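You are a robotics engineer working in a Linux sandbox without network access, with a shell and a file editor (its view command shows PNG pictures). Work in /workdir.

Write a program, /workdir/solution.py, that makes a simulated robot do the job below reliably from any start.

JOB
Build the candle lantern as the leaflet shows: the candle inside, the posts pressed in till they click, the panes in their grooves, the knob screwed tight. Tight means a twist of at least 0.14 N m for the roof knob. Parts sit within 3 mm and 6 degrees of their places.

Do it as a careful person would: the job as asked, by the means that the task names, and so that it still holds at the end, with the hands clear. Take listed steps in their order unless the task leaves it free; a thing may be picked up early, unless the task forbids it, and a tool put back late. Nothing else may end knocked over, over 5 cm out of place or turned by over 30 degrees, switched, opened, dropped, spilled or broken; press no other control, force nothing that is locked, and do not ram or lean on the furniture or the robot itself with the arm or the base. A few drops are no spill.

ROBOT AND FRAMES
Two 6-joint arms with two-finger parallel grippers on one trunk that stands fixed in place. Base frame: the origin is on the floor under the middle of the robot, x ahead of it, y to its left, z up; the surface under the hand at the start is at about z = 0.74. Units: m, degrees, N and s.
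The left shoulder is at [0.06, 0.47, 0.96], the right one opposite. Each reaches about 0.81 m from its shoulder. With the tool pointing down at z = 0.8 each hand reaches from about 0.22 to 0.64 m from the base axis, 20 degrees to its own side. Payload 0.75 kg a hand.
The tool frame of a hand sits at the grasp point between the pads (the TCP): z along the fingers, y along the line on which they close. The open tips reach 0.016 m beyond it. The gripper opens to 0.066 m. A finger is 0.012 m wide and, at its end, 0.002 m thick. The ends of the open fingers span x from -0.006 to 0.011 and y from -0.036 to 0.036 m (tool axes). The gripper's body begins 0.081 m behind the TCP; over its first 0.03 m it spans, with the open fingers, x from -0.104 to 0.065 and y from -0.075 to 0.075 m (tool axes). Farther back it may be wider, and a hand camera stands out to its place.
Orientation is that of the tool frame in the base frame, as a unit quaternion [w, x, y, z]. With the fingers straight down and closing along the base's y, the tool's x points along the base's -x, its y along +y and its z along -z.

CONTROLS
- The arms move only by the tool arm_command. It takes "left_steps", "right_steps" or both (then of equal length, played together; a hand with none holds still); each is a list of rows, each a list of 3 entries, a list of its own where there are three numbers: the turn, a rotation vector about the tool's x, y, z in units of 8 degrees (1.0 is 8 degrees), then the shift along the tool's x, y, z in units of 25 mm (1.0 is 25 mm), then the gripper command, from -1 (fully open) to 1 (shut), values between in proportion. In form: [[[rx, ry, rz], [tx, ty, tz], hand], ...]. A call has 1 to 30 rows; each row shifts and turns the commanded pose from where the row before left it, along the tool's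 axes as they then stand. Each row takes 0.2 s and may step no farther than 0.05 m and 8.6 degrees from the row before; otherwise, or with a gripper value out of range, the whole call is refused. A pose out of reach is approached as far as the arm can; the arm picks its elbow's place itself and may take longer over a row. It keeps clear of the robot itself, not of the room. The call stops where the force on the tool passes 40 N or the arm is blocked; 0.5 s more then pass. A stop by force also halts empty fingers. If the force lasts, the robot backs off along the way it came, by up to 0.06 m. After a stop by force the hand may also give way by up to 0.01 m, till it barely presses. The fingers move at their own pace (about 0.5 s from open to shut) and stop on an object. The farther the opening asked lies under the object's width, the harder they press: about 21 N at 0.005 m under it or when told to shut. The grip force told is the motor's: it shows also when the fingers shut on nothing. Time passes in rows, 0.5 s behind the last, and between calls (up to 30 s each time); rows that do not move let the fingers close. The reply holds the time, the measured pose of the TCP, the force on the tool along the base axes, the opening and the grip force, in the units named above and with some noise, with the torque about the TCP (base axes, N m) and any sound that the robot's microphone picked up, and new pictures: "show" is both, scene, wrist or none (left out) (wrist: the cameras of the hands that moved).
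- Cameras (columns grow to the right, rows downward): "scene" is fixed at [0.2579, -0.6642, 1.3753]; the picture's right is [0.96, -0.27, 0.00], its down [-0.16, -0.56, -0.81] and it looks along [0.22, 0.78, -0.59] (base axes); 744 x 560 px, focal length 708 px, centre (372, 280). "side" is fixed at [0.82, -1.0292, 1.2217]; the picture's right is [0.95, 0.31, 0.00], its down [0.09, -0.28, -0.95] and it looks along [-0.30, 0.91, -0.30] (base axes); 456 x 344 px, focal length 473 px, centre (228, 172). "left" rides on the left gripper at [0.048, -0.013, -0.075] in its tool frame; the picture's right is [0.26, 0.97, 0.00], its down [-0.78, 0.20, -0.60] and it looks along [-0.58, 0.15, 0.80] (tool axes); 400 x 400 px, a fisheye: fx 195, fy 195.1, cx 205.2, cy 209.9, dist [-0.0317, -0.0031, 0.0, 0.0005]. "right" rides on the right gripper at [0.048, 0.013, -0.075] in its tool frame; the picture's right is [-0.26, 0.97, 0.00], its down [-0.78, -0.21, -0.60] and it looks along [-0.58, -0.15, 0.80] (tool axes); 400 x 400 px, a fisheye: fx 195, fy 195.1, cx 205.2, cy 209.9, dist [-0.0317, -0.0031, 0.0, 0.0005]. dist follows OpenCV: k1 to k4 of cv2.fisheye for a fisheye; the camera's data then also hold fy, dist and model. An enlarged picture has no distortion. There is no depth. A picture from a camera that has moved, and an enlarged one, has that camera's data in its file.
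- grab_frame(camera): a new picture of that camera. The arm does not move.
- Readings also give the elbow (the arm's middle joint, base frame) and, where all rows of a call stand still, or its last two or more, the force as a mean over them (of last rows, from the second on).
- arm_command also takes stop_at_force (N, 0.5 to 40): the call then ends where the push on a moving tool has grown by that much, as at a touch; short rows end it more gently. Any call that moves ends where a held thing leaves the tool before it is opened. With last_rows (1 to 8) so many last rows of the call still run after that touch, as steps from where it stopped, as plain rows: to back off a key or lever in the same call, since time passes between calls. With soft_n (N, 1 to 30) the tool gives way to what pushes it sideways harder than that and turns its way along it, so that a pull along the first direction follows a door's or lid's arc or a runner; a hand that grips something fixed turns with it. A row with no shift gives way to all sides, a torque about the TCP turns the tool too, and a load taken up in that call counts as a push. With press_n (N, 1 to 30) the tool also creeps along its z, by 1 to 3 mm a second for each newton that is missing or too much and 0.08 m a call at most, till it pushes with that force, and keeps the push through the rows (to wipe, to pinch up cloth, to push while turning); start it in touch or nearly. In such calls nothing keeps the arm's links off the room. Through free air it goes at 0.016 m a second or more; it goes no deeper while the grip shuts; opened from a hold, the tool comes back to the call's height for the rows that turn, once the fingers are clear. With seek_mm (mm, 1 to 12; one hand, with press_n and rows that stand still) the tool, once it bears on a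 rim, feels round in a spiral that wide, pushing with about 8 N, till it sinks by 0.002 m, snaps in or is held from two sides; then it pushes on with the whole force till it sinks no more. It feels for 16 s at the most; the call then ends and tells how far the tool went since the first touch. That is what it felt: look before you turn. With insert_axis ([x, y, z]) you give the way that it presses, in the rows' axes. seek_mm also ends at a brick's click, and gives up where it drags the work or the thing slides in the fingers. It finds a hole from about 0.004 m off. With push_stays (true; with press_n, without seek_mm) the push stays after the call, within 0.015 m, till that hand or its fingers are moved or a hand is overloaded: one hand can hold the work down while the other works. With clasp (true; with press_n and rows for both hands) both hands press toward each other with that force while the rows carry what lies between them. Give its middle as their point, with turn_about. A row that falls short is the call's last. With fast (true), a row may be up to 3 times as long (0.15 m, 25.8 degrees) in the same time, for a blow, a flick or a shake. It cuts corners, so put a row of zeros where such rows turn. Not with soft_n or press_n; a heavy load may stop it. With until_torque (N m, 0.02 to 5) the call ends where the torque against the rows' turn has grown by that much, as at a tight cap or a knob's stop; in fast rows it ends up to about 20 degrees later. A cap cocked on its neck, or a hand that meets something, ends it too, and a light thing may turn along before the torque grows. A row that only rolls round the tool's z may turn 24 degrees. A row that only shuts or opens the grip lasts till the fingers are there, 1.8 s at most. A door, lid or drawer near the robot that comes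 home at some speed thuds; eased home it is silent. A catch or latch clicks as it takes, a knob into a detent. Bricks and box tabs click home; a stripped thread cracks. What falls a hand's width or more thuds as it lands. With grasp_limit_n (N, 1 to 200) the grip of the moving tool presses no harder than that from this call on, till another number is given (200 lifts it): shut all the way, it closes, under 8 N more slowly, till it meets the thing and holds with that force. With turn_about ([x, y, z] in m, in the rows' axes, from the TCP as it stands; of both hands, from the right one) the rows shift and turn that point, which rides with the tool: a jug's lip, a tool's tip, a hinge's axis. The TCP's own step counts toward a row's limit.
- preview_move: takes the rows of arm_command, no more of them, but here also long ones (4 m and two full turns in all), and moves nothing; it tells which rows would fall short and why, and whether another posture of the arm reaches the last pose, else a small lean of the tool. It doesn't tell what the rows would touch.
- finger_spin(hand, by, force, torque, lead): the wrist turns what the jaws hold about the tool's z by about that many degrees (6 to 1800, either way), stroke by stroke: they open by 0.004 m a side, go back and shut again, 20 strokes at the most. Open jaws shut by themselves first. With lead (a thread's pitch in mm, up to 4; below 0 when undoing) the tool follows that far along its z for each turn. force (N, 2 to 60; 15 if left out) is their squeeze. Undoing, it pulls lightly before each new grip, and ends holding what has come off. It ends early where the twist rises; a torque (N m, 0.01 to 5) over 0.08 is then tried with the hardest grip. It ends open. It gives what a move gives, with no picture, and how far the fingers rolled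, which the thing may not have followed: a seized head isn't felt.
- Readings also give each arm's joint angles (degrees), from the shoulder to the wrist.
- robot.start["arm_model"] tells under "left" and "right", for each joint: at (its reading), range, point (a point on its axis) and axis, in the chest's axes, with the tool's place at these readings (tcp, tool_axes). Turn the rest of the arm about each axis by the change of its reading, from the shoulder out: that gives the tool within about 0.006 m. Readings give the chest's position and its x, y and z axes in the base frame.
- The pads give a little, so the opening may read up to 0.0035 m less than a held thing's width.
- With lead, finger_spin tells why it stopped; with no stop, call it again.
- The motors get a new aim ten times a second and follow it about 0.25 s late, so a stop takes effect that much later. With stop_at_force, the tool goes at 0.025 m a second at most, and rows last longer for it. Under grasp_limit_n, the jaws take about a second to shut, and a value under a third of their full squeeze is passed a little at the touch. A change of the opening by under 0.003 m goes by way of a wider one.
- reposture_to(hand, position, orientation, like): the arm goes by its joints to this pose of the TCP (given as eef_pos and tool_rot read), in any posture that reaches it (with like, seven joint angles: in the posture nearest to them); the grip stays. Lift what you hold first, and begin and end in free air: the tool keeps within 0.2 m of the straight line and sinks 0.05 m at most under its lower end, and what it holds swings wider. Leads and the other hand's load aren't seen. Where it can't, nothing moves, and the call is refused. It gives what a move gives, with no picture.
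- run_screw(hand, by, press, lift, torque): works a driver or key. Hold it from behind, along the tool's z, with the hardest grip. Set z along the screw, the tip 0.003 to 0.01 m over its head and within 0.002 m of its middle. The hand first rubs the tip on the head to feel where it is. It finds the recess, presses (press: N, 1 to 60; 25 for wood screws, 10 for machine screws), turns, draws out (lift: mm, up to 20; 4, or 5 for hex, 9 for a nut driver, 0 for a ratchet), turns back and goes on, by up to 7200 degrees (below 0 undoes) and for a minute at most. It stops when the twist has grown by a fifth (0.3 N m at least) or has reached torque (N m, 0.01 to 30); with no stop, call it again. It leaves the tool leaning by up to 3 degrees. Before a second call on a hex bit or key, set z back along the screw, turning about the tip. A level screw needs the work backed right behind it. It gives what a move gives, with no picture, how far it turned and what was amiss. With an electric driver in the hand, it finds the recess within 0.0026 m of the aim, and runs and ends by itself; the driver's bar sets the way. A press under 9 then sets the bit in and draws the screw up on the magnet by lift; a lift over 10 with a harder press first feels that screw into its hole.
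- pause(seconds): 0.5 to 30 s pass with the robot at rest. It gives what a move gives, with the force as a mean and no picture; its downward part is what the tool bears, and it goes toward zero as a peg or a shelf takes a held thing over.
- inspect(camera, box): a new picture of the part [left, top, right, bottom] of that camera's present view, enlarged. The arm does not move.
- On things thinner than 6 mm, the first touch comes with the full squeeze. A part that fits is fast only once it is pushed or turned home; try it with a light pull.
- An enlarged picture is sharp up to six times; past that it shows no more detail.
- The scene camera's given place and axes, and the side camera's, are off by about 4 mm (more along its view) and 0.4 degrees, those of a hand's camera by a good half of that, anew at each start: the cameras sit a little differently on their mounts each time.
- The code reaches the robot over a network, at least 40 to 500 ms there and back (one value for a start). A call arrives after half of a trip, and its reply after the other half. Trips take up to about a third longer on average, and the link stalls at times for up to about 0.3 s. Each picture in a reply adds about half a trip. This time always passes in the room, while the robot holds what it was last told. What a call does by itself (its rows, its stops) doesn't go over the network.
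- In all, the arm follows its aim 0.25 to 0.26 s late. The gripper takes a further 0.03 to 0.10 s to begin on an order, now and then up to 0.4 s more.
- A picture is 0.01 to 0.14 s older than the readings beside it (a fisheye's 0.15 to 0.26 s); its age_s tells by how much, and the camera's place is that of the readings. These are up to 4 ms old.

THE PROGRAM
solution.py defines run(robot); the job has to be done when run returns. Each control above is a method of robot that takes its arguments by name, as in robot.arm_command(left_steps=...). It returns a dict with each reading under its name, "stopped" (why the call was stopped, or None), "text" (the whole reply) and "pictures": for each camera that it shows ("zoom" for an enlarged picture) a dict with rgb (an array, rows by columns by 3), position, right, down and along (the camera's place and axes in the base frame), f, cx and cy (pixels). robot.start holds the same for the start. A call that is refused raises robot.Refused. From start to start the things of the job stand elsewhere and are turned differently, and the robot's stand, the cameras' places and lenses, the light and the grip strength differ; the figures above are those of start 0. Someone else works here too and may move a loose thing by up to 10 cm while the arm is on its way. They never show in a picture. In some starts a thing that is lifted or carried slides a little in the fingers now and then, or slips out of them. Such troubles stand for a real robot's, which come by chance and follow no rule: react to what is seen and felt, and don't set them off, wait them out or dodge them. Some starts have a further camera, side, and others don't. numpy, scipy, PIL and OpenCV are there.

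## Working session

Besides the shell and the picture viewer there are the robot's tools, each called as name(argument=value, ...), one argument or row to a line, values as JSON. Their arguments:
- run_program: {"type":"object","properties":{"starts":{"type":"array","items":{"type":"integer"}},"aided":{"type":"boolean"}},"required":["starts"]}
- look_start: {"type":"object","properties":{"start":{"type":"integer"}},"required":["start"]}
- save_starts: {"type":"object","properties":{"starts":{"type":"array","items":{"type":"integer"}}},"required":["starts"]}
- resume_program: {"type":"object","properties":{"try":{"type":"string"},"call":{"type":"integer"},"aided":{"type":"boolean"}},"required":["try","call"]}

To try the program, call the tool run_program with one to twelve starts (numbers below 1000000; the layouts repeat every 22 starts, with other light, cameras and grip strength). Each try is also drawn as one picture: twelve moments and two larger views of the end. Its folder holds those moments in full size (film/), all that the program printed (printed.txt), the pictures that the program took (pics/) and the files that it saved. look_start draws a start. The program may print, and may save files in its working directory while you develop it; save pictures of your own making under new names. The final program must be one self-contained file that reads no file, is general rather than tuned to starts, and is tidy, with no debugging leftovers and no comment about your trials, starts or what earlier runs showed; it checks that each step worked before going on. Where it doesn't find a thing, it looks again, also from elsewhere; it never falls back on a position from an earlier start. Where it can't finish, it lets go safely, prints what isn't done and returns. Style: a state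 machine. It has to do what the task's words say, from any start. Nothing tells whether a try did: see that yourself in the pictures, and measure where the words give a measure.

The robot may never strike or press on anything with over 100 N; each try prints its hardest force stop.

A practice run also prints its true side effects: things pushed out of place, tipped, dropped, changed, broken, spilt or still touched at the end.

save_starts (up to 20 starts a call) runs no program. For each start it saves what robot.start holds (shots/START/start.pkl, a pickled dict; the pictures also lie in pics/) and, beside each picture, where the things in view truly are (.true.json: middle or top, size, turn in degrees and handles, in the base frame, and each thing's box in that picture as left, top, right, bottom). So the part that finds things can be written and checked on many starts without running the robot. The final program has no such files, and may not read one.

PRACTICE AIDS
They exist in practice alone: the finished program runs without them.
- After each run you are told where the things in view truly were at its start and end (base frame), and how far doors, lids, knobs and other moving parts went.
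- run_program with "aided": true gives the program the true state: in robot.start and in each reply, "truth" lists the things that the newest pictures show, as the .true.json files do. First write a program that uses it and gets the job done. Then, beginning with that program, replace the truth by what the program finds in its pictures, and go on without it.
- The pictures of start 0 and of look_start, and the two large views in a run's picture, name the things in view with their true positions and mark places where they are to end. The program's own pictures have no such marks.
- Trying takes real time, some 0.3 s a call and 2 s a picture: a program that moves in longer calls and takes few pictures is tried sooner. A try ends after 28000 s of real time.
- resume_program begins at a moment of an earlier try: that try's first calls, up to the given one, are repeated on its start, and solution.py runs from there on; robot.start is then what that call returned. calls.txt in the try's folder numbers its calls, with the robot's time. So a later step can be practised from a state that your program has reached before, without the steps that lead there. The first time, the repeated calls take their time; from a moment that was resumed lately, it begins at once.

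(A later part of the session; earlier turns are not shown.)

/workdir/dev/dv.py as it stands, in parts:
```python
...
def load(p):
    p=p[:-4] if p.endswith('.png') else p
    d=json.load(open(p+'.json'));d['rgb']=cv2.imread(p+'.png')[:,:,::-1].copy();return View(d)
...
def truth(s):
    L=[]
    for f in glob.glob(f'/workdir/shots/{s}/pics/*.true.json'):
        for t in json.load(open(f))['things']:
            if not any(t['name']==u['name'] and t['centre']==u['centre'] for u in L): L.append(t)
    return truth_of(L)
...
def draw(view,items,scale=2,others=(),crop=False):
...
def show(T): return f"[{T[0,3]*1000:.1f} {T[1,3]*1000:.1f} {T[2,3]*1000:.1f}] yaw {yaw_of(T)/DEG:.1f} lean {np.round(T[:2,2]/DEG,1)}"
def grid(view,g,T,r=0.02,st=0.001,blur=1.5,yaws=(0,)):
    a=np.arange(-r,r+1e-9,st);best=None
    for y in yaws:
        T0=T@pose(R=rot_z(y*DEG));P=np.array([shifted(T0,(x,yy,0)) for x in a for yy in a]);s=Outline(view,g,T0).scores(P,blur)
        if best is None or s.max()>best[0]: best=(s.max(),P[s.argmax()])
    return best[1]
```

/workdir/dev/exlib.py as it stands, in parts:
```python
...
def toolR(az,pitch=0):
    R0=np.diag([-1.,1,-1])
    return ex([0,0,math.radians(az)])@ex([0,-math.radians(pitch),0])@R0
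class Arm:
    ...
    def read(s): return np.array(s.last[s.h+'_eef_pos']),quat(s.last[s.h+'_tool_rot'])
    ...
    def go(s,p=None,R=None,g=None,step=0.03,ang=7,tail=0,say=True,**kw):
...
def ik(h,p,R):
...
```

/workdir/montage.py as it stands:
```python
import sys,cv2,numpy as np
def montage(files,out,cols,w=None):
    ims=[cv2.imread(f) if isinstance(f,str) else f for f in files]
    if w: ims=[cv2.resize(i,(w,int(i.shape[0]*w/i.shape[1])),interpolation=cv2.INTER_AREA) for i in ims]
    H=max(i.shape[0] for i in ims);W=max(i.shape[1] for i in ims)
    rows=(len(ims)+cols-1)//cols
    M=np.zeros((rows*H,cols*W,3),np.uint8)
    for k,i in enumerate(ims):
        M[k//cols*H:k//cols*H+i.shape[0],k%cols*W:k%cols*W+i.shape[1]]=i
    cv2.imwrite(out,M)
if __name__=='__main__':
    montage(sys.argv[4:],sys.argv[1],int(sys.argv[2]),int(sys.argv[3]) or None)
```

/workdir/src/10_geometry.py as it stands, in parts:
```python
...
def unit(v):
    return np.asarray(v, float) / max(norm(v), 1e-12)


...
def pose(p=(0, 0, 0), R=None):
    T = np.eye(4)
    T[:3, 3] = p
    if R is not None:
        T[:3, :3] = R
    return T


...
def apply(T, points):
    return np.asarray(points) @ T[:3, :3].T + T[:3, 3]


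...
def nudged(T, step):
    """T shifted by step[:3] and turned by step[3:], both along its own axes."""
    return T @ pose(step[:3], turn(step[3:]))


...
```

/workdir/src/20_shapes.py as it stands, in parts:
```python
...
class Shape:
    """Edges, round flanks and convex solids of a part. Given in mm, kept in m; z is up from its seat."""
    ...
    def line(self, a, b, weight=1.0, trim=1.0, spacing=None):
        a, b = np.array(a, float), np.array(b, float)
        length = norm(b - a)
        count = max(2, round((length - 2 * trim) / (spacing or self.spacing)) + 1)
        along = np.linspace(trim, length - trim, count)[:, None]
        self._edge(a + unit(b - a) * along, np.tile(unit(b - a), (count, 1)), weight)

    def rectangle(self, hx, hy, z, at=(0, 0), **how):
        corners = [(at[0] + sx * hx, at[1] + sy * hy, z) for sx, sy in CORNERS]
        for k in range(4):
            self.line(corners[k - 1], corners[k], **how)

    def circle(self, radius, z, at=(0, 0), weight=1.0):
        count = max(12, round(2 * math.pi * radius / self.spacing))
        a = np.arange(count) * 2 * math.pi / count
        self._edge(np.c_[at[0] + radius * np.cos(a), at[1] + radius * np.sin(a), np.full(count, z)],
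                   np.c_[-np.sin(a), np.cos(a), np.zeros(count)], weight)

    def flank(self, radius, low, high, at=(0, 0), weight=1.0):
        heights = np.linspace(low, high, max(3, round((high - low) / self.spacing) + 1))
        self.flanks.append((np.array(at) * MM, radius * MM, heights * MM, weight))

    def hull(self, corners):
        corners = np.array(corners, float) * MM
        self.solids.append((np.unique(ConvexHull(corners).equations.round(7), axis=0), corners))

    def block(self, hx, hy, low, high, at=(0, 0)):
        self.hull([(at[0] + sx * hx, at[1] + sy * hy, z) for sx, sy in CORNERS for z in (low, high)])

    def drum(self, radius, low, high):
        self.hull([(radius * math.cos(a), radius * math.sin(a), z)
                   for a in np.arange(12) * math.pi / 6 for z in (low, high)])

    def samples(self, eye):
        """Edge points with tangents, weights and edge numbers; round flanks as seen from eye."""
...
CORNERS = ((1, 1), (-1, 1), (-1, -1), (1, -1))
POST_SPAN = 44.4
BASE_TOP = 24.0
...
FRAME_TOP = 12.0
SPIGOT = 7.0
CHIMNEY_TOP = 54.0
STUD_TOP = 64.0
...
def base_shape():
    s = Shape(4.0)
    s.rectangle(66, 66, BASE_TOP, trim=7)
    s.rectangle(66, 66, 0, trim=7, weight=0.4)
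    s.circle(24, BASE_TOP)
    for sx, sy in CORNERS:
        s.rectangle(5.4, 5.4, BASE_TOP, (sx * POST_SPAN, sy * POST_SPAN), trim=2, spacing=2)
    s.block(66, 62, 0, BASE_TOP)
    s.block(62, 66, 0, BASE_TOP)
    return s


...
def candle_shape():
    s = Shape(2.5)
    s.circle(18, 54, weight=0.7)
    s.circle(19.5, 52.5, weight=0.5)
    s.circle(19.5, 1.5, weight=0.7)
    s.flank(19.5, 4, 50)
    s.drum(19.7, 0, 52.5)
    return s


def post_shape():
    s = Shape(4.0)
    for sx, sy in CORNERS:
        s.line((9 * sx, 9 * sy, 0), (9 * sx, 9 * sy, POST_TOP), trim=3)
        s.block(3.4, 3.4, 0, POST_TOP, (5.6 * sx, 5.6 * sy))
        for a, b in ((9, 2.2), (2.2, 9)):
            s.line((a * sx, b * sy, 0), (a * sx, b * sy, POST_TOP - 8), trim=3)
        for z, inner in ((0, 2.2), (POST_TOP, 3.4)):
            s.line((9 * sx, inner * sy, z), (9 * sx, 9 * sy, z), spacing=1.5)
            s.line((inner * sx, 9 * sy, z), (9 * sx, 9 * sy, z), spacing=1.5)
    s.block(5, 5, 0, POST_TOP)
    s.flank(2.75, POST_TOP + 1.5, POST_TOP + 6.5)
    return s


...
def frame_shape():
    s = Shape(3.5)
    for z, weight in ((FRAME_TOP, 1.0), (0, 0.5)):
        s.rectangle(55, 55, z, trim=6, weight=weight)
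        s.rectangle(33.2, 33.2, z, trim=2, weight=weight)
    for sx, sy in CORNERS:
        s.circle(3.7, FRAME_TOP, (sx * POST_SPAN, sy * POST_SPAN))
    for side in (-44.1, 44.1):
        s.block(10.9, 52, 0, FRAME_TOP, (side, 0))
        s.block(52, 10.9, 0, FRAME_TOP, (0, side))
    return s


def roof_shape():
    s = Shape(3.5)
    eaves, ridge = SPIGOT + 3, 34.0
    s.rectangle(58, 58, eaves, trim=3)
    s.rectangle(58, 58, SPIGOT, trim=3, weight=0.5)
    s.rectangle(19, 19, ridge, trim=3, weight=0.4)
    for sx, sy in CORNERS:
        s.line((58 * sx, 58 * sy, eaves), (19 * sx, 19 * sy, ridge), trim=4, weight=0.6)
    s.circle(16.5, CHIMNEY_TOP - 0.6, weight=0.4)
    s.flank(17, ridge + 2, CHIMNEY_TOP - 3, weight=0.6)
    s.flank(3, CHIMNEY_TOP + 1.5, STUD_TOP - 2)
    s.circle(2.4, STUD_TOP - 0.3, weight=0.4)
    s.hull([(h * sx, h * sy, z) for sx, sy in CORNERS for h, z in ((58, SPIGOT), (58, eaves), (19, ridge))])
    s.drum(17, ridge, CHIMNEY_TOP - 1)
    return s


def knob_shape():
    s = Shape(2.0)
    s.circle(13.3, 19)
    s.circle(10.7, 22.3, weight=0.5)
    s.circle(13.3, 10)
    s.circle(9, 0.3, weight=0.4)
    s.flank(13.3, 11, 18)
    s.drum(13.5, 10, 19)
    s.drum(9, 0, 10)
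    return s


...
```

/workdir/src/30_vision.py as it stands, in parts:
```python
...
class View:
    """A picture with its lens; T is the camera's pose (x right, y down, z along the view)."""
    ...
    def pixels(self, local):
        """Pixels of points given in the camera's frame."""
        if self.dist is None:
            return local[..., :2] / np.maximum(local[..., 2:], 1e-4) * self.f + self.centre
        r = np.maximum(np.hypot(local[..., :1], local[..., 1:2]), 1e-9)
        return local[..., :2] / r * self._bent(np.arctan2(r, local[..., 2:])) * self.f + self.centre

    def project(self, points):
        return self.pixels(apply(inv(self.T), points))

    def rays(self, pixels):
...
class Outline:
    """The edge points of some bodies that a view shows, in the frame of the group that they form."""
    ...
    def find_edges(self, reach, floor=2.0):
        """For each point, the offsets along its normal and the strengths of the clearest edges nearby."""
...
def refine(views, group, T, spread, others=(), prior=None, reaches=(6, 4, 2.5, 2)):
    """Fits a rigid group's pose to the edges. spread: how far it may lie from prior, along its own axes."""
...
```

View /workdir/tmp/a.png

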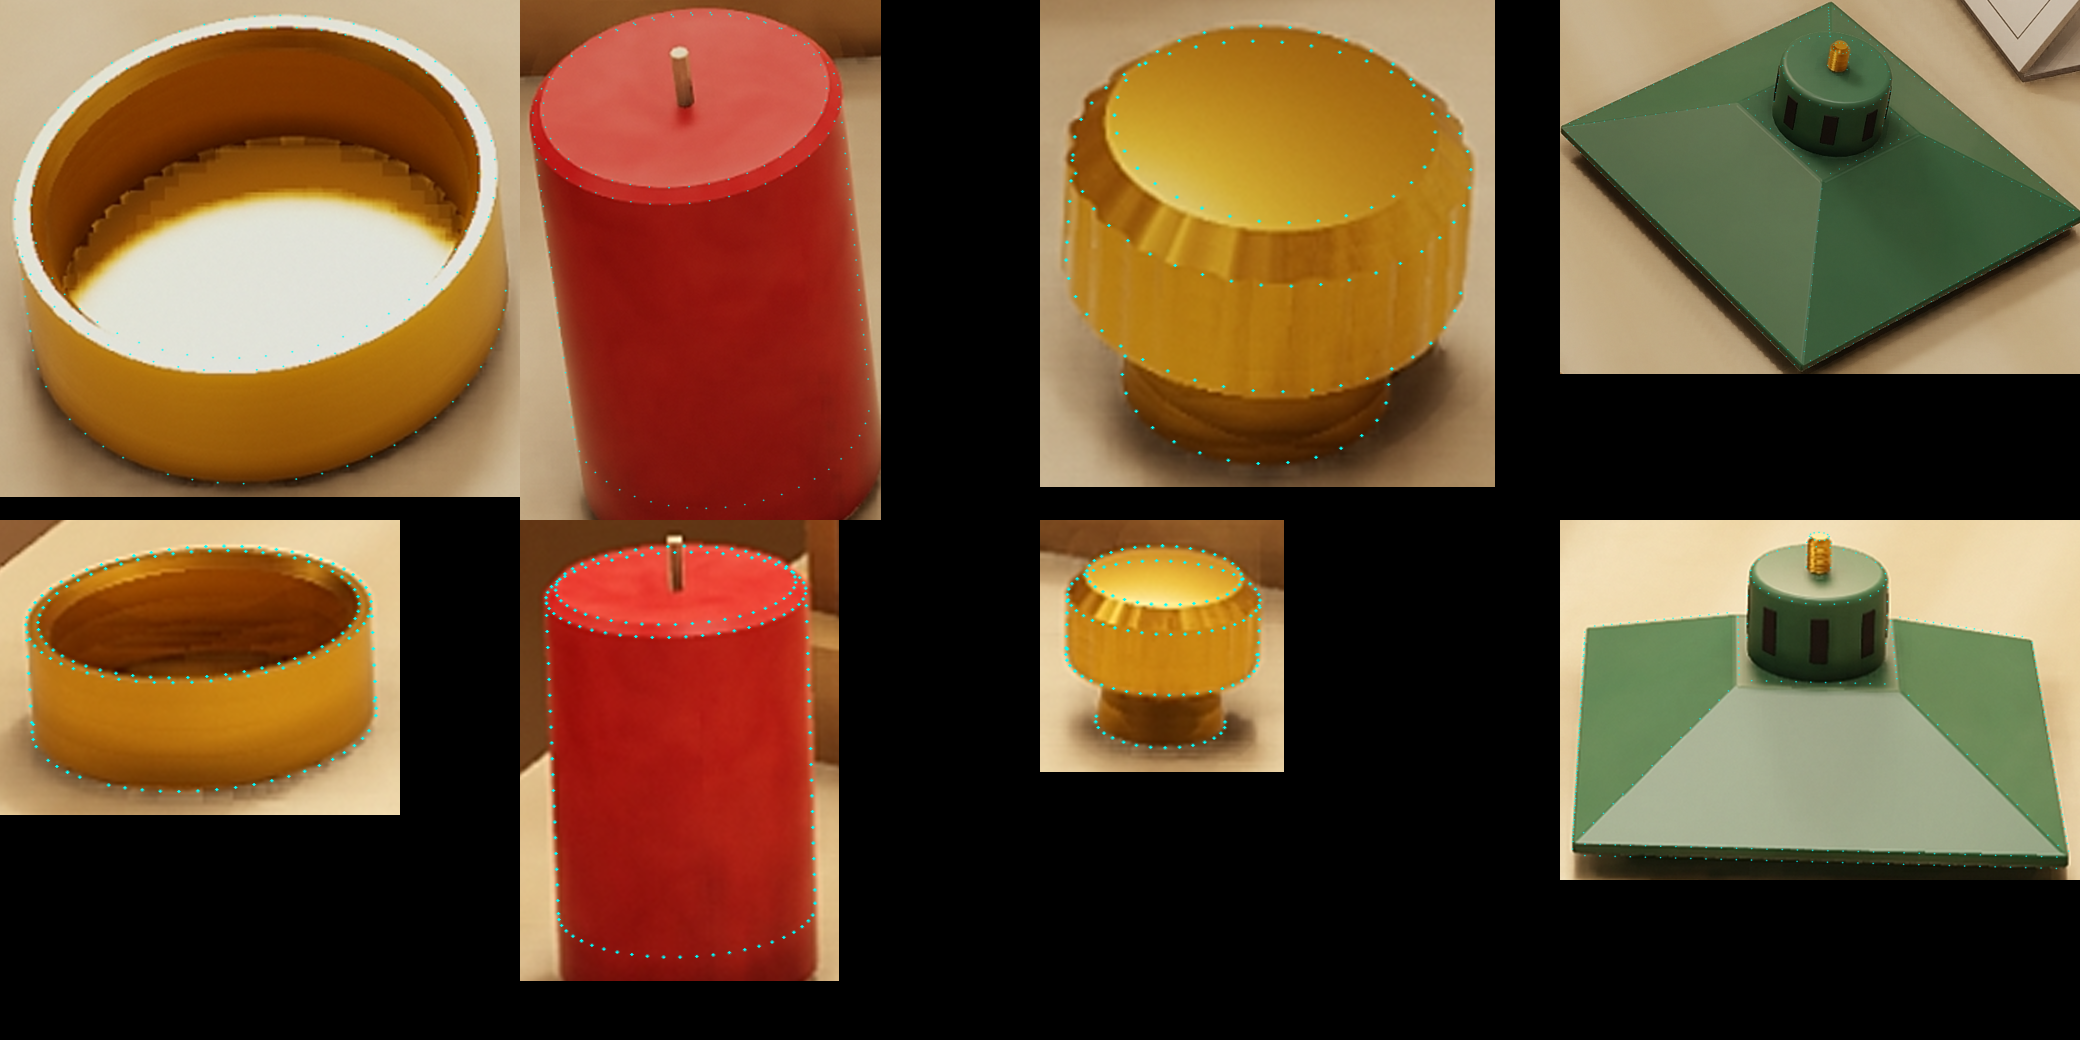

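```bash
cd /workdir; cat > dev/m2.py <<'E'
exec(open('/workdir/dev/dv.py').read())
from scipy.optimize import least_squares
tr=truth(0);A='runs/002_start0/pics/';B='runs/005_start0/pics/'
def base(p):
    s=Shape(2);s.rectangle(p['h'],p['h'],24,trim=7);s.rectangle(p['h'],p['h'],p['z0'],trim=7,weight=.4);s.circle(p['r'],24);s.circle(p['r'],24-p['dep'])
    for sx,sy in CORNERS: s.rectangle(p['hole'],p['hole'],24,(sx*p['span'],sy*p['span']),trim=2,spacing=1)
    s.block(65,62,0,18);return s
def socket(p):
    s=Shape(1.5);s.circle(p['r'],p['h']);s.circle(p['ri'],p['h']);s.circle(p['r'],p['z0']);s.flank(p['r'],2,14);s.drum(23,0,15.3);return s
def candle(p):
    s=Shape(1.5);s.circle(p['rt'],62);s.circle(p['r'],p['zc']);s.circle(p['r'],p['z0']);s.flank(p['r'],4,57);s.drum(19.6,0,60);return s
def knob(p):
    s=Shape(1);s.circle(p['r'],p['z1']);s.circle(p['rt'],p['h']);s.circle(p['r'],p['z2']);s.circle(p['rn'],0.2);s.flank(p['r'],11,18);s.flank(p['rn'],1,5);s.drum(13.3,10,19);s.drum(10.5,18,22.3);s.drum(8.8,0,10);return s
def frame(p):
    s=Shape(2)
    for z in (12,p['z0']): s.rectangle(p['h'],p['h'],z,trim=6);s.rectangle(p['hi'],p['hi'],z,trim=2)
    for sx,sy in CORNERS: s.circle(p['r'],12,(sx*p['span'],sy*p['span']))
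    for side in (-44.1,44.1): s.block(10.5,52,0,12,(side,0));s.block(52,10.5,0,12,(0,side))
    return s
def roof(p):
    s=Shape(2);s.rectangle(p['h'],p['h'],p['e1'],trim=3);s.rectangle(p['h'],p['h'],p['e0'],trim=3);s.rectangle(p['hr'],p['hr'],p['zr'],trim=3)
    for sx,sy in CORNERS: s.line((p['h']*sx,p['h']*sy,p['e1']),(p['hr']*sx,p['hr']*sy,p['zr']),trim=4)
    s.circle(p['rc'],p['zc']);s.circle(p['r'],p['zr']);s.flank(p['r'],37,50);s.flank(p['rs'],56,62);s.circle(2.2,p['top'])
    s.hull([(h*sx,h*sy,z) for sx,sy in CORNERS for h,z in ((57.5,7.5),(57.5,9.3),(18.5,33))]);s.drum(16.8,33,53);return s
def posts(p):
    s=Shape(2);s.rectangle(p['hr'],p['hr'],20,trim=7);s.rectangle(p['hr'],p['hr'],0,trim=7);s.block(51,48,0,20)
    for ax,ay in CORNERS:
        c=np.array([ax*p['span'],ay*p['span'],20]);h=p['h']
        for sx,sy in CORNERS:
            s.line(c+(h*sx,h*sy,0),c+(h*sx,h*sy,100),trim=3);s.block(3.2,3.2,20,121,(c[0]+5.6*sx,c[1]+5.6*sy))
            for a,b in ((h,p['g']),(p['g'],h)): s.line(c+(a*sx,b*sy,0),c+(a*sx,b*sy,92),trim=3)
            for z,i in ((p['z0'],2.2),(p['top'],3.4)):
                s.line(c+(h*sx,i*sy,z),c+(h*sx,h*sy,z),spacing=1);s.line(c+(i*sx,h*sy,z),c+(h*sx,h*sy,z),spacing=1)
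        s.block(5,5,20,121,c[:2]);s.flank(p['pin'],123.5,128,c[:2])
    return s
def prack(p):
    s=Shape(2);s.rectangle(p['hx'],p['hy'],24,trim=7);s.rectangle(p['hx'],p['hy'],0,trim=7);s.block(51,74,0,24)
    for y in (-3,-1,1,3): s.rectangle(p['sl'],p['sw'],24,(0,y*p['sp']),trim=1)
    return s
O={'base':(base,dict(h=66,z0=0,r=24,dep=4,hole=5.4,span=44.4),[A+'007_zoom',B+'011_zoom']),
'socket':(socket,dict(r=23,h=16,ri=21.4,z0=.3),[B+'005_zoom',B+'010_zoom']),
'candle':(candle,dict(rt=18,r=19.5,zc=60.5,z0=1),[B+'006_zoom',B+'011_zoom']),
'knob':(knob,dict(r=13.3,z1=19,z2=10,rt=10.8,h=22.8,rn=9),[B+'007_zoom',B+'012_zoom']),
'frame':(frame,dict(h=55,hi=33.2,z0=0,r=3.7,span=44.4),[A+'011_zoom',B+'010_zoom']),
'roof':(roof,dict(h=58,e1=10,e0=7.5,hr=19,zr=33.5,rc=16.3,zc=53.6,r=17,rs=3,top=64),[A+'010_zoom',B+'008_zoom',B+'013_zoom']),
'post rack':(posts,dict(hr=52,span=30,h=9,g=2.2,z0=0,top=102,pin=2.75),[B+'003_zoom',B+'004_zoom',B+'009_zoom']),
'pane rack':(prack,dict(hx=52,hy=78,sl=40,sw=2,sp=20),[A+'009_zoom',B+'012_zoom'])}
FL=np.array([.01,.01,1e-5,1e-5,1e-5,.1])
V={f:load(f) for o in O.values() for f in o[2]}
side=lambda v:v.width<500
# camera corrections from per-view fits against truth
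def fitall():
    R={}
    for n,(fn,p,fs) in O.items():
        g=[(fn(p),np.eye(4))]
        for f in fs:
            T=grid(V[f],g,tr[n][0],0.022 if first else 0.003,0.0007,2);r=refine([V[f]],g,T,FL,reaches=(8,5,3,2));R[n,f]=r
    return R
for first in (True,False):
    R=fitall()
    for sd in (False,True):
        it=[(n,f) for n,f in R if side(V[f])==sd and R[n,f].support>.4]
        hz={'base':.02,'socket':.012,'candle':.04,'knob':.015,'frame':.01,'roof':.02,'post rack':.06,'pane rack':.02}
        def res(x): return np.concatenate([(V[f].pixels(apply(inv(nudged(V[f].T,x)),tr[n][0][:3,3]+UP*hz[n]))-V[f].project(R[n,f].T[:3,3]+UP*hz[n]))/V[f].f*1000 for n,f in it]+[x*np.r_[[70]*3,[40]*3]])
        s=least_squares(res,np.zeros(6));print(sd,s.x,np.abs(s.fun).max().round(2),len(it))
        for v in V.values():
            if side(v)==sd: v.T=nudged(v.T,s.x)
R=fitall();ims=[]
for n,(fn,p,fs) in O.items():
    keys=list(p);Ts=[R[n,f].T for f in fs];p0=dict(p)
    for reach in (6,4,3,2,2):
        g=[(fn(p),np.eye(4))];rows=[];rs=[];ws=[]
        for k,f in enumerate(fs):
            v=V[f];o=Outline(v,g,Ts[k]);off,st=o.find_edges(reach);lk=st/(st+8)*np.exp(-.5*(off/(.5*reach))**2);sh=lk/(lk.sum(1,keepdims=True)+.06)
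            eye=apply(inv(Ts[k]),v.T[:3,3]);P0=g[0][0].samples(eye)[0];idx=cKDTree(P0).query(o.points)[1]
            J=np.zeros((len(o),len(keys)+3*len(fs)))
            for j,key in enumerate(keys):
                P1=fn({**p,key:p[key]+1e-4}).samples(eye)[0]
                J[:,j]=((v.project(apply(Ts[k],P1[idx]))-o.pixels)*o.normals).sum(1)/1e-4
            for j,a in enumerate((0,1,5)): J[:,len(keys)+3*k+j]=((o.at(nudged(Ts[k],np.eye(6)[a]*1e-6))-o.pixels)*o.normals).sum(1)/1e-3
            rows.append(J);ws.append(sh.sum(1));rs.append((sh*off).sum(1))
        J=np.vstack(rows);w=np.concatenate(ws);r=np.concatenate(rs)
        H=J.T@(J*w[:,None])+np.eye(J.shape[1])*2;x=np.linalg.solve(H,J.T@r)
        for j,key in enumerate(keys): p[key]+=x[j]
        for k in range(len(fs)):
            d=np.zeros(6);d[[0,1,5]]=x[len(keys)+3*k:][:3]*1e-3;Ts[k]=nudged(Ts[k],d)
    print(n,{k:round(float(v),2) for k,v in p.items()},[show(T)[:28] for T in Ts])
    if n in('post rack','roof'):
        ims.append(draw(V[fs[0]],[([(fn(p),np.eye(4))],Ts[0])],2,crop=True)[:1000,:1100])
montage(ims,'tmp/a.png',2)
E
python3 dev/m2.py
```

```text
False [-0.001   0.0012  0.0157  0.0047 -0.008   0.0069] 1.1 10
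True [ 0.0006 -0.0005  0.0024  0.0016  0.0014 -0.0025] 0.23 8
False [ 0.0006 -0.0004  0.0005 -0.0005 -0.0006  0.0002] 0.42 10
True [-0.0002  0.0003  0.      0.0003  0.0001 -0.0002] 0.27 8
base {'h': 65.82, 'z0': 0.14, 'r': 23.65, 'dep': 3.76, 'hole': 5.29, 'span': 44.0} ['[435.7 12.8 740.0] yaw -84.2', '[435.6 12.3 740.0] yaw -84.3']
socket {'r': 22.95, 'h': 15.8, 'ri': 21.37, 'z0': 0.28} ['[301.9 -65.7 740.0] yaw 42.0', '[301.4 -65.1 740.0] yaw 39.7']
candle {'rt': 18.03, 'r': 19.42, 'zc': 60.61, 'z0': 0.6} ['[311.3 79.0 740.0] yaw 77.9 ', '[310.7 79.9 740.0] yaw 76.5 ']
knob {'r': 13.31, 'z1': 19.33, 'z2': 9.67, 'rt': 11.03, 'h': 21.78, 'rn': 8.81} ['[561.2 72.1 740.0] yaw -148.', '[561.2 72.0 740.0] yaw -150.']
frame {'h': 54.88, 'hi': 32.96, 'z0': 0.32, 'r': 3.65, 'span': 43.93} ['[432.1 -177.1 740.0] yaw 40.', '[432.2 -177.3 740.0] yaw 41.']
roof {'h': 57.84, 'e1': 11.59, 'e0': 9.12, 'hr': 19.5, 'zr': 34.61, 'rc': 16.12, 'zc': 55.74, 'r': 16.95, 'rs': 2.88, 'top': 65.07} ['[617.1 -126.4 740.0] yaw -75', '[617.0 -126.4 740.0] yaw -75', '[618.4 -127.6 740.0] yaw -75']
post rack {'hr': 51.89, 'span': 29.95, 'h': 8.91, 'g': 2.22, 'z0': 0.34, 'top': 101.66, 'pin': 2.93} ['[330.9 216.1 740.0] yaw -101', '[331.0 216.1 740.0] yaw -101', '[331.3 215.1 740.0] yaw -101']
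pane rack {'hx': 52.03, 'hy': 77.91, 'sl': 40.08, 'sw': 2.02, 'sp': 20.0} ['[560.2 177.5 740.0] yaw -95.', '[560.0 177.4 740.0] yaw -95.']
```

View /workdir/tmp/a.png

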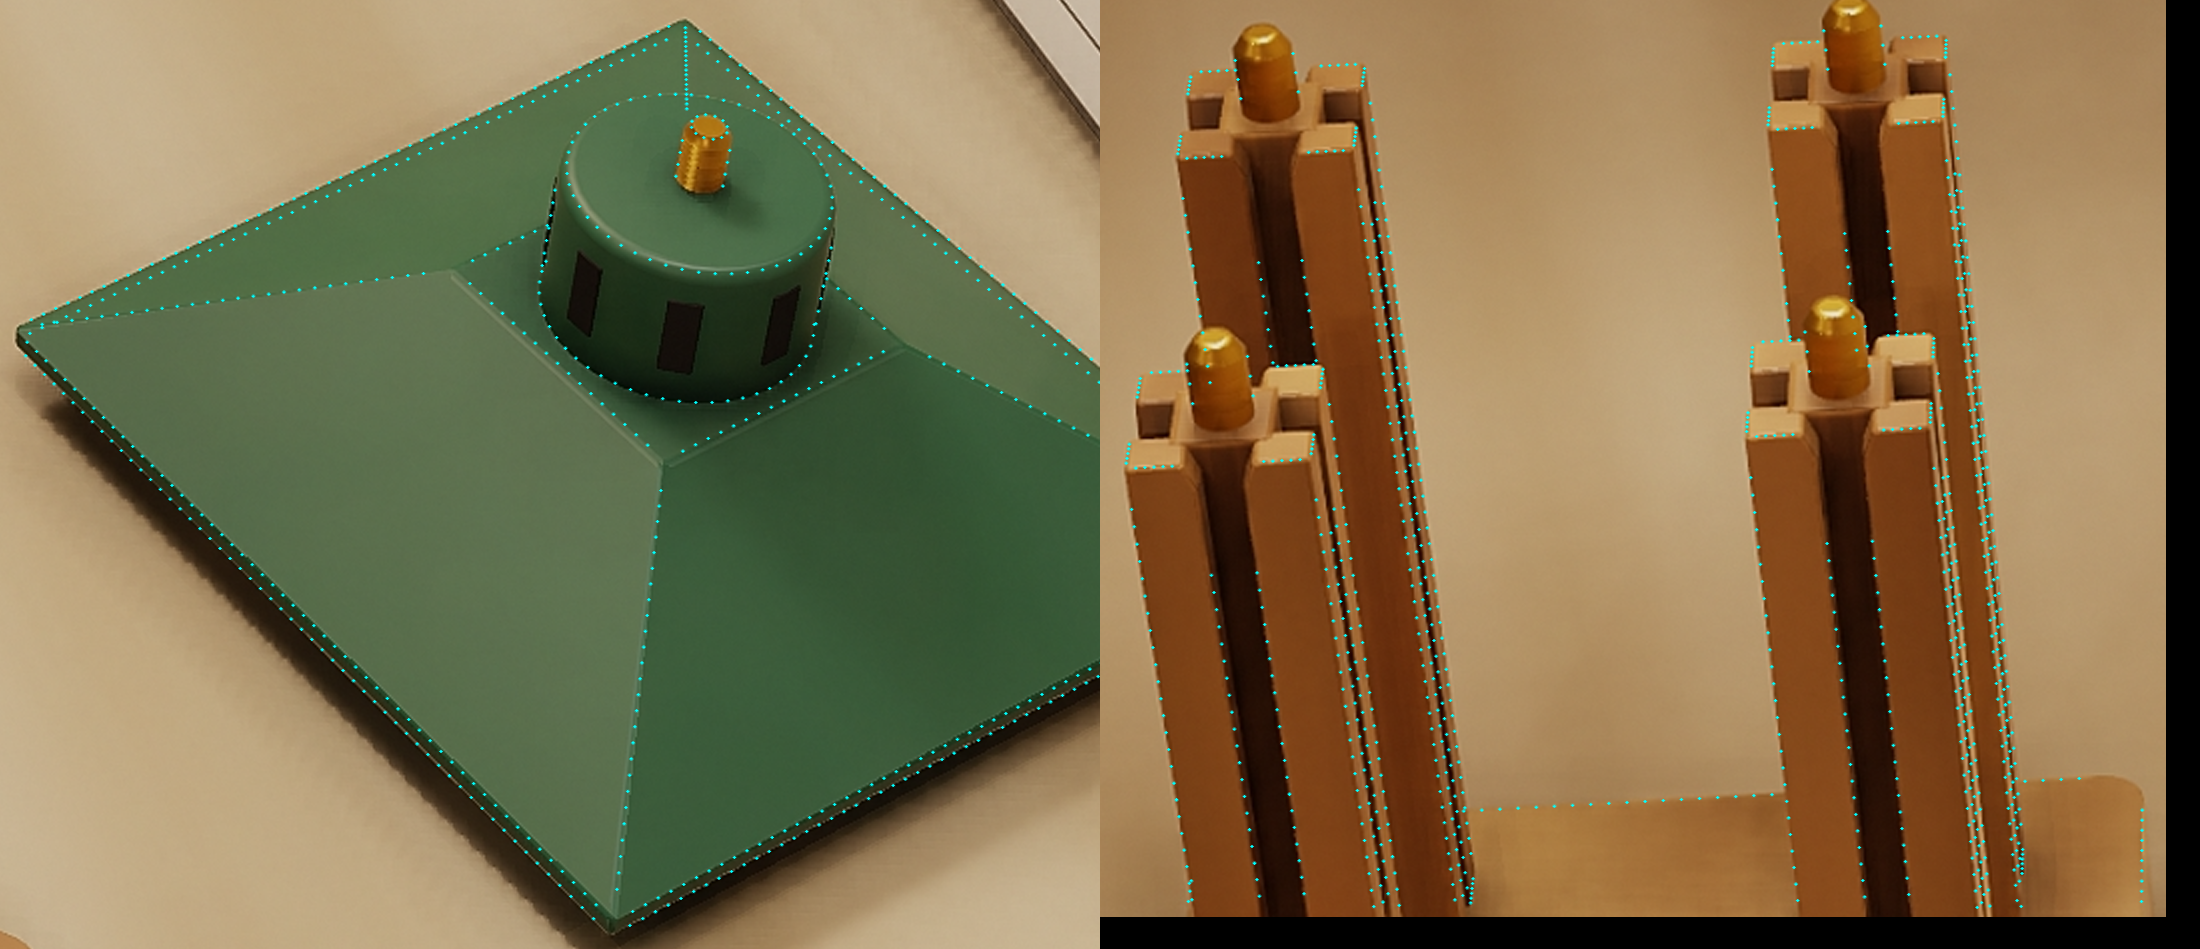

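```bash
cd /workdir; python3 - <<'E'
import re
s=open('src/20_shapes.py').read()
for a,b in [('POST_SPAN = 44.4','POST_SPAN = 44.0'),('SPIGOT = 7.0','SPIGOT = 8.0'),('CHIMNEY_TOP = 54.0','CHIMNEY_TOP = 55.0'),
('s.circle(24, BASE_TOP)','s.circle(23.7, BASE_TOP)'),('s.rectangle(5.4, 5.4','s.rectangle(5.3, 5.3'),
('s.circle(18, 54, weight=0.7)','s.circle(18, 62, weight=0.7)'),('s.circle(19.5, 52.5','s.circle(19.5, 60.6'),('s.circle(19.5, 1.5','s.circle(19.5, 1'),('s.flank(19.5, 4, 50)','s.flank(19.5, 4, 58)'),('s.drum(19.7, 0, 52.5)','s.drum(19.7, 0, 60.6)'),
('s.flank(2.75,','s.flank(3,'),('s.rectangle(33.2, 33.2','s.rectangle(33, 33'),('(-44.1, 44.1)','(-44, 44)'),('10.9','11'),
('SPIGOT + 3, 34.0','SPIGOT + 2.5, 33.5'),('s.rectangle(19, 19,','s.rectangle(19.7, 19.7,'),('(19 * sx, 19 * sy, ridge)','(19.7 * sx, 19.7 * sy, ridge)'),('(19, ridge)','(19.7, ridge)'),('s.circle(16.5, CHIMNEY_TOP - 0.6','s.circle(16.2, CHIMNEY_TOP - 0.4'),
('s.circle(13.3, 19)','s.circle(13.3, 19.3)'),('s.circle(10.7, 22.3','s.circle(11, 21.9'),('s.circle(13.3, 10)','s.circle(13.3, 9.7)'),('s.drum(13.5, 10, 19)','s.drum(13.5, 9.7, 19.3)\n    s.drum(11.2, 18, 21.9)')]:
    assert a in s,a
    s=s.replace(a,b)
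open('src/20_shapes.py','w').write(s)
E
cat > dev/e4.py <<'E'
def run(robot):
    L=Arm(robot,'left');Rr=Arm(robot,'right');log=[];rng=np.random.default_rng(1)
    def snap(A):
        r=A.go(show='wrist',say=False);log.append((A.h,{k:v for k,v in r.items() if k not in('text',)},A.p.copy(),A.R.copy()))
    Rr.go([0.25,-0.66,1.03],toolR(-40),say=False)
    for A,sg in ((L,1),(Rr,-1)):
        A.go([0.38,0.2*sg,0.99],toolR(-30*sg,20),say=False)
        n=0
        while n<20:
            p=np.array([rng.uniform(.32,.58),sg*rng.uniform(-.05,.25),rng.uniform(.93,.99) if sg>0 else rng.uniform(.92,.97)])
            az=math.degrees(math.atan2(p[1]-.47*sg,p[0]-.06))+rng.uniform(-50,50);R=toolR(az,rng.choice([0,15,25,35]))
            q=ik(A.h,p,R)
            if q is None or q[2]<.3 or q[4]<.4 or abs(q[3])>1.2: continue
            A.go(p,R,say=False);snap(A);n+=1
        for g in (0,.5,1,-1):
            A.go(g=g,tail=3,say=False);snap(A)
        A.go([0.3,0.5*sg,1.05],toolR(0),say=False)
    pickle.dump(log,open('log.pkl','wb'))
E
cat dev/exlib.py dev/e4.py > solution.py
```

```text
(no output)
```

run_program(
  starts=[0,11],
)

```text
start 0: the program ran to its end; ended at 162 s after 101 calls; force stops 0; side effects: none; picture: runs/006_start0/film.png
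truly, at the start (base frame, m): lantern base middle [0.436, 0.013, 0.752], turned -84.0 degrees; candle socket middle [0.302, -0.066, 0.748], turned 42.0 degrees; red pillar candle middle [0.311, 0.079, 0.771], turned 78.0 degrees; amber glass pane middle [0.499, 0.182, 0.796], turned -95.0 degrees; amber glass pane middle [0.542, 0.178, 0.796], turned -95.0 degrees; amber glass pane middle [0.582, 0.175, 0.796], turned -95.0 degrees; amber glass pane middle [0.619, 0.171, 0.796], turned -95.0 degrees; top frame middle [0.432, -0.177, 0.746], turned 41.0 degrees; lantern roof middle [0.618, -0.125, 0.772], turned -75.0 degrees; lantern post middle [0.307, 0.251, 0.809], turned -101.0 degrees; lantern post middle [0.296, 0.192, 0.809], turned -101.0 degrees; lantern post middle [0.366, 0.24, 0.809], turned -101.0 degrees; lantern post middle [0.355, 0.181, 0.809], turned -101.0 degrees; roof knob middle [0.561, 0.072, 0.751], turned -149.0 degrees; post rack middle [0.331, 0.216, 0.75], turned -101.0 degrees; pane rack middle [0.56, 0.177, 0.752], turned -95.0 degrees
truly, at the end (base frame, m): lantern base middle [0.436, 0.013, 0.752], turned -84.0 degrees; candle socket middle [0.302, -0.066, 0.748], turned 42.0 degrees; red pillar candle middle [0.311, 0.079, 0.771], turned 78.0 degrees; amber glass pane middle [0.499, 0.182, 0.796], turned -95.0 degrees; amber glass pane middle [0.542, 0.178, 0.796], turned -95.0 degrees; amber glass pane middle [0.582, 0.175, 0.796], turned -95.0 degrees; amber glass pane middle [0.619, 0.171, 0.796], turned -95.0 degrees; top frame middle [0.432, -0.177, 0.746], turned 41.0 degrees; lantern roof middle [0.618, -0.125, 0.772], turned -75.0 degrees; lantern post middle [0.307, 0.251, 0.809], turned -101.0 degrees; lantern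 post middle [0.296, 0.192, 0.809], turned -101.0 degrees; lantern post middle [0.366, 0.24, 0.809], turned -101.0 degrees; lantern post middle [0.355, 0.181, 0.809], turned -101.0 degrees; roof knob middle [0.561, 0.072, 0.751], turned -149.0 degrees; folded blue t-shirt middle [0.462, -0.395, 0.771], turned -89.0 degrees; folded blue t-shirt middle [0.472, -0.39, 0.75], turned -91.0 degrees

start 11: the program ran to its end; ended at 167 s after 101 calls; force stops 0; side effects: none; picture: runs/006_start11/film.png
truly, at the start (base frame, m): lantern base middle [0.497, 0.036, 0.752], turned 17.0 degrees; candle socket middle [0.289, 0.06, 0.748], turned -154.0 degrees; red pillar candle middle [0.343, -0.07, 0.771], turned -114.0 degrees; amber glass pane middle [0.475, 0.251, 0.796], turned -109.0 degrees; amber glass pane middle [0.515, 0.237, 0.796], turned -109.0 degrees; amber glass pane middle [0.553, 0.224, 0.796], turned -109.0 degrees; amber glass pane middle [0.588, 0.212, 0.796], turned -109.0 degrees; top frame middle [0.445, -0.157, 0.746], turned -86.0 degrees; lantern roof middle [0.585, -0.137, 0.772], turned -86.0 degrees; lantern post middle [0.32, 0.267, 0.809], turned -109.0 degrees; lantern post middle [0.301, 0.211, 0.809], turned -109.0 degrees; lantern post middle [0.377, 0.247, 0.809], turned -109.0 degrees; lantern post middle [0.357, 0.191, 0.809], turned -109.0 degrees; roof knob middle [0.621, 0.056, 0.751], turned 113.0 degrees; post rack middle [0.339, 0.229, 0.75], turned -109.0 degrees; pane rack middle [0.533, 0.231, 0.752], turned -109.0 degrees
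truly, at the end (base frame, m): lantern base middle [0.497, 0.036, 0.752], turned 17.0 degrees; candle socket middle [0.289, 0.06, 0.748], turned -154.0 degrees; red pillar candle middle [0.343, -0.07, 0.771], turned -114.0 degrees; amber glass pane middle [0.475, 0.251, 0.796], turned -109.0 degrees; amber glass pane middle [0.515, 0.237, 0.796], turned -109.0 degrees; amber glass pane middle [0.553, 0.224, 0.796], turned -109.0 degrees; amber glass pane middle [0.588, 0.212, 0.796], turned -109.0 degrees; top frame middle [0.445, -0.157, 0.746], turned -86.0 degrees; lantern roof middle [0.585, -0.137, 0.772], turned -86.0 degrees; lantern post middle [0.32, 0.267, 0.809], turned -109.0 degrees; lantern post middle [0.301, 0.211, 0.809], turned -109.0 degrees; lantern post middle [0.377, 0.247, 0.809], turned -109.0 degrees; lantern post middle [0.357, 0.191, 0.809], turned -109.0 degrees; roof knob middle [0.621, 0.056, 0.751], turned 113.0 degrees; folded blue t-shirt middle [0.462, -0.395, 0.771], turned -89.0 degrees; folded blue t-shirt middle [0.472, -0.391, 0.75], turned -91.0 degrees
```

```bash
cd /workdir; ls -d runs/*; d=runs/006_start0; z=($d/pics/*left.png); python3 montage.py tmp/a.png 5 0 ${z[@]:1:5} ${z[@]:20:5}
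```

```text
runs/002_start0
runs/003_start0
runs/004_start0
runs/005_start0
runs/006_start0
runs/006_start11
```

View /workdir/tmp/a.png

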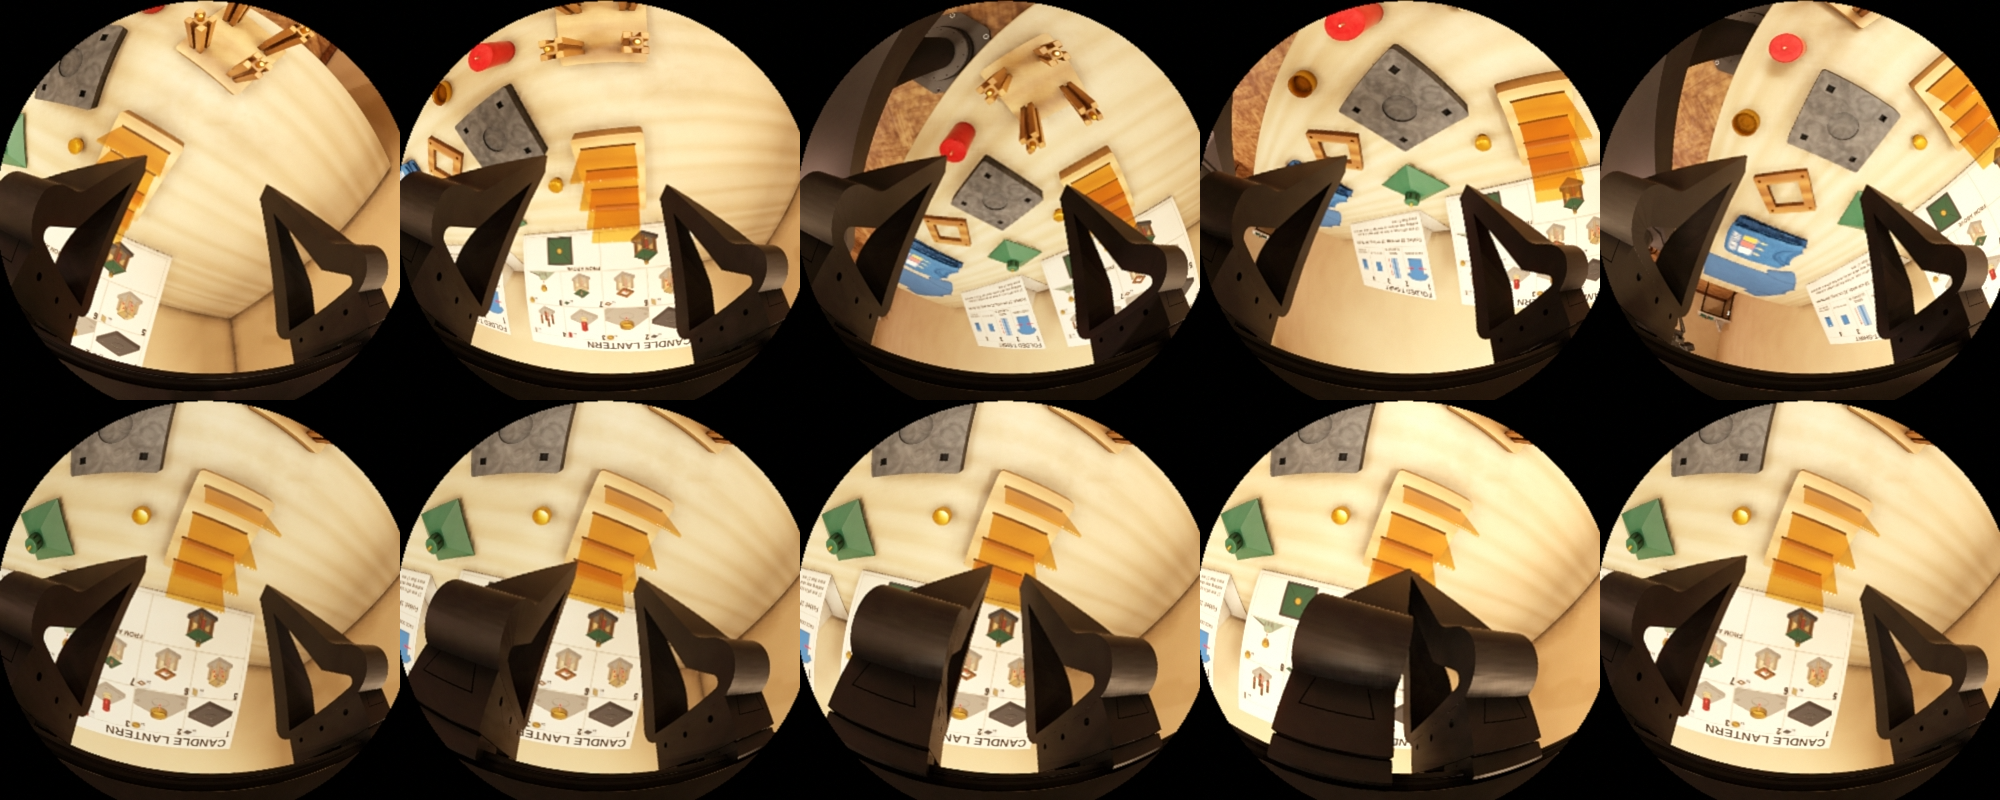

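```bash
cd /workdir; cat > dev/m3.py <<'E'
exec(open('/workdir/dev/dv.py').read())
log=pickle.load(open('runs/006_start0/log.pkl','rb'))
def quat(q): return Rotation.from_quat([q[1],q[2],q[3],q[0]]).as_matrix()
for h in ('left','right'):
    M=[inv(pose(r[h+'_eef_pos'],quat(r[h+'_tool_rot'])))@View(r['pictures'][h]).T for hh,r,_,_ in log if hh==h]
    print(h,np.mean([m[:3,3] for m in M],0),np.std([m[:3,3] for m in M],0),Rotation.from_matrix([m[:3,:3] for m in M]).mean().as_matrix().T)
    if h=='left': ML=pose(np.mean([m[:3,3] for m in M],0),Rotation.from_matrix([m[:3,:3] for m in M]).mean().as_matrix())
v=View(log[20][1]['pictures']['left']);v.T=ML
print([r['left_gripper_width'] for _,r,_,_ in log[19:24]])
def tri(obs,sg):
    A=[];b=[]
    for w,px in obs:
        d=unit(v.rays(np.array(px,float)));c=ML[:3,3]-np.array([0,sg*w/2*MM,0]);P=np.eye(3)-np.outer(d,d);A.append(P);b.append(P@c)
    return np.linalg.lstsq(np.vstack(A),np.concatenate(b),rcond=None)[0]*1000
print(tri([(66,(146,156)),(33,(177,161)),(16.5,(191,165)),(0,(210,170))],-1),tri([(66,(268,185)),(33,(239,177)),(16.5,(225,174))],1))
print(tri([(66,(341,243)),(33,(305,238))],1),tri([(66,(387,255)),(33,(358,255))],1),tri([(66,(280,338)),(33,(243,331))],1))
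ims=[cv2.resize(log[k][1]['pictures']['left']['rgb'][130:380,:,::-1],None,fx=2.4,fy=2.4,interpolation=cv2.INTER_CUBIC) for k in (19,20,21,22)]
ims=[(255*(i/255.)**.6).astype(np.uint8) for i in ims]
montage(ims,'tmp/a.png',2)
E
python3 dev/m3.py
```

```text
left [ 0.0473 -0.0121 -0.0753] [0.0004 0.0002 0.0002] [[ 0.2561  0.9666 -0.0005]
 [-0.7756  0.2052 -0.5969]
 [-0.5769  0.1533  0.8023]]
right [ 0.0484  0.0131 -0.0743] [0.0003 0.0002 0.0003] [[-0.2558  0.9667 -0.0006]
 [-0.7754 -0.2055 -0.5971]
 [-0.5773 -0.1522  0.8022]]
[0.0659, 0.033, 0.0172, 0.0, 0.0661]
[ 7.5441  0.5722 14.8083] [ 8.172   0.3667 12.9977]
[ 21.6582   5.8424 -42.4965] [ 32.2699   6.1545 -57.9708] [-13.0944  -0.0341 -57.4709]
```

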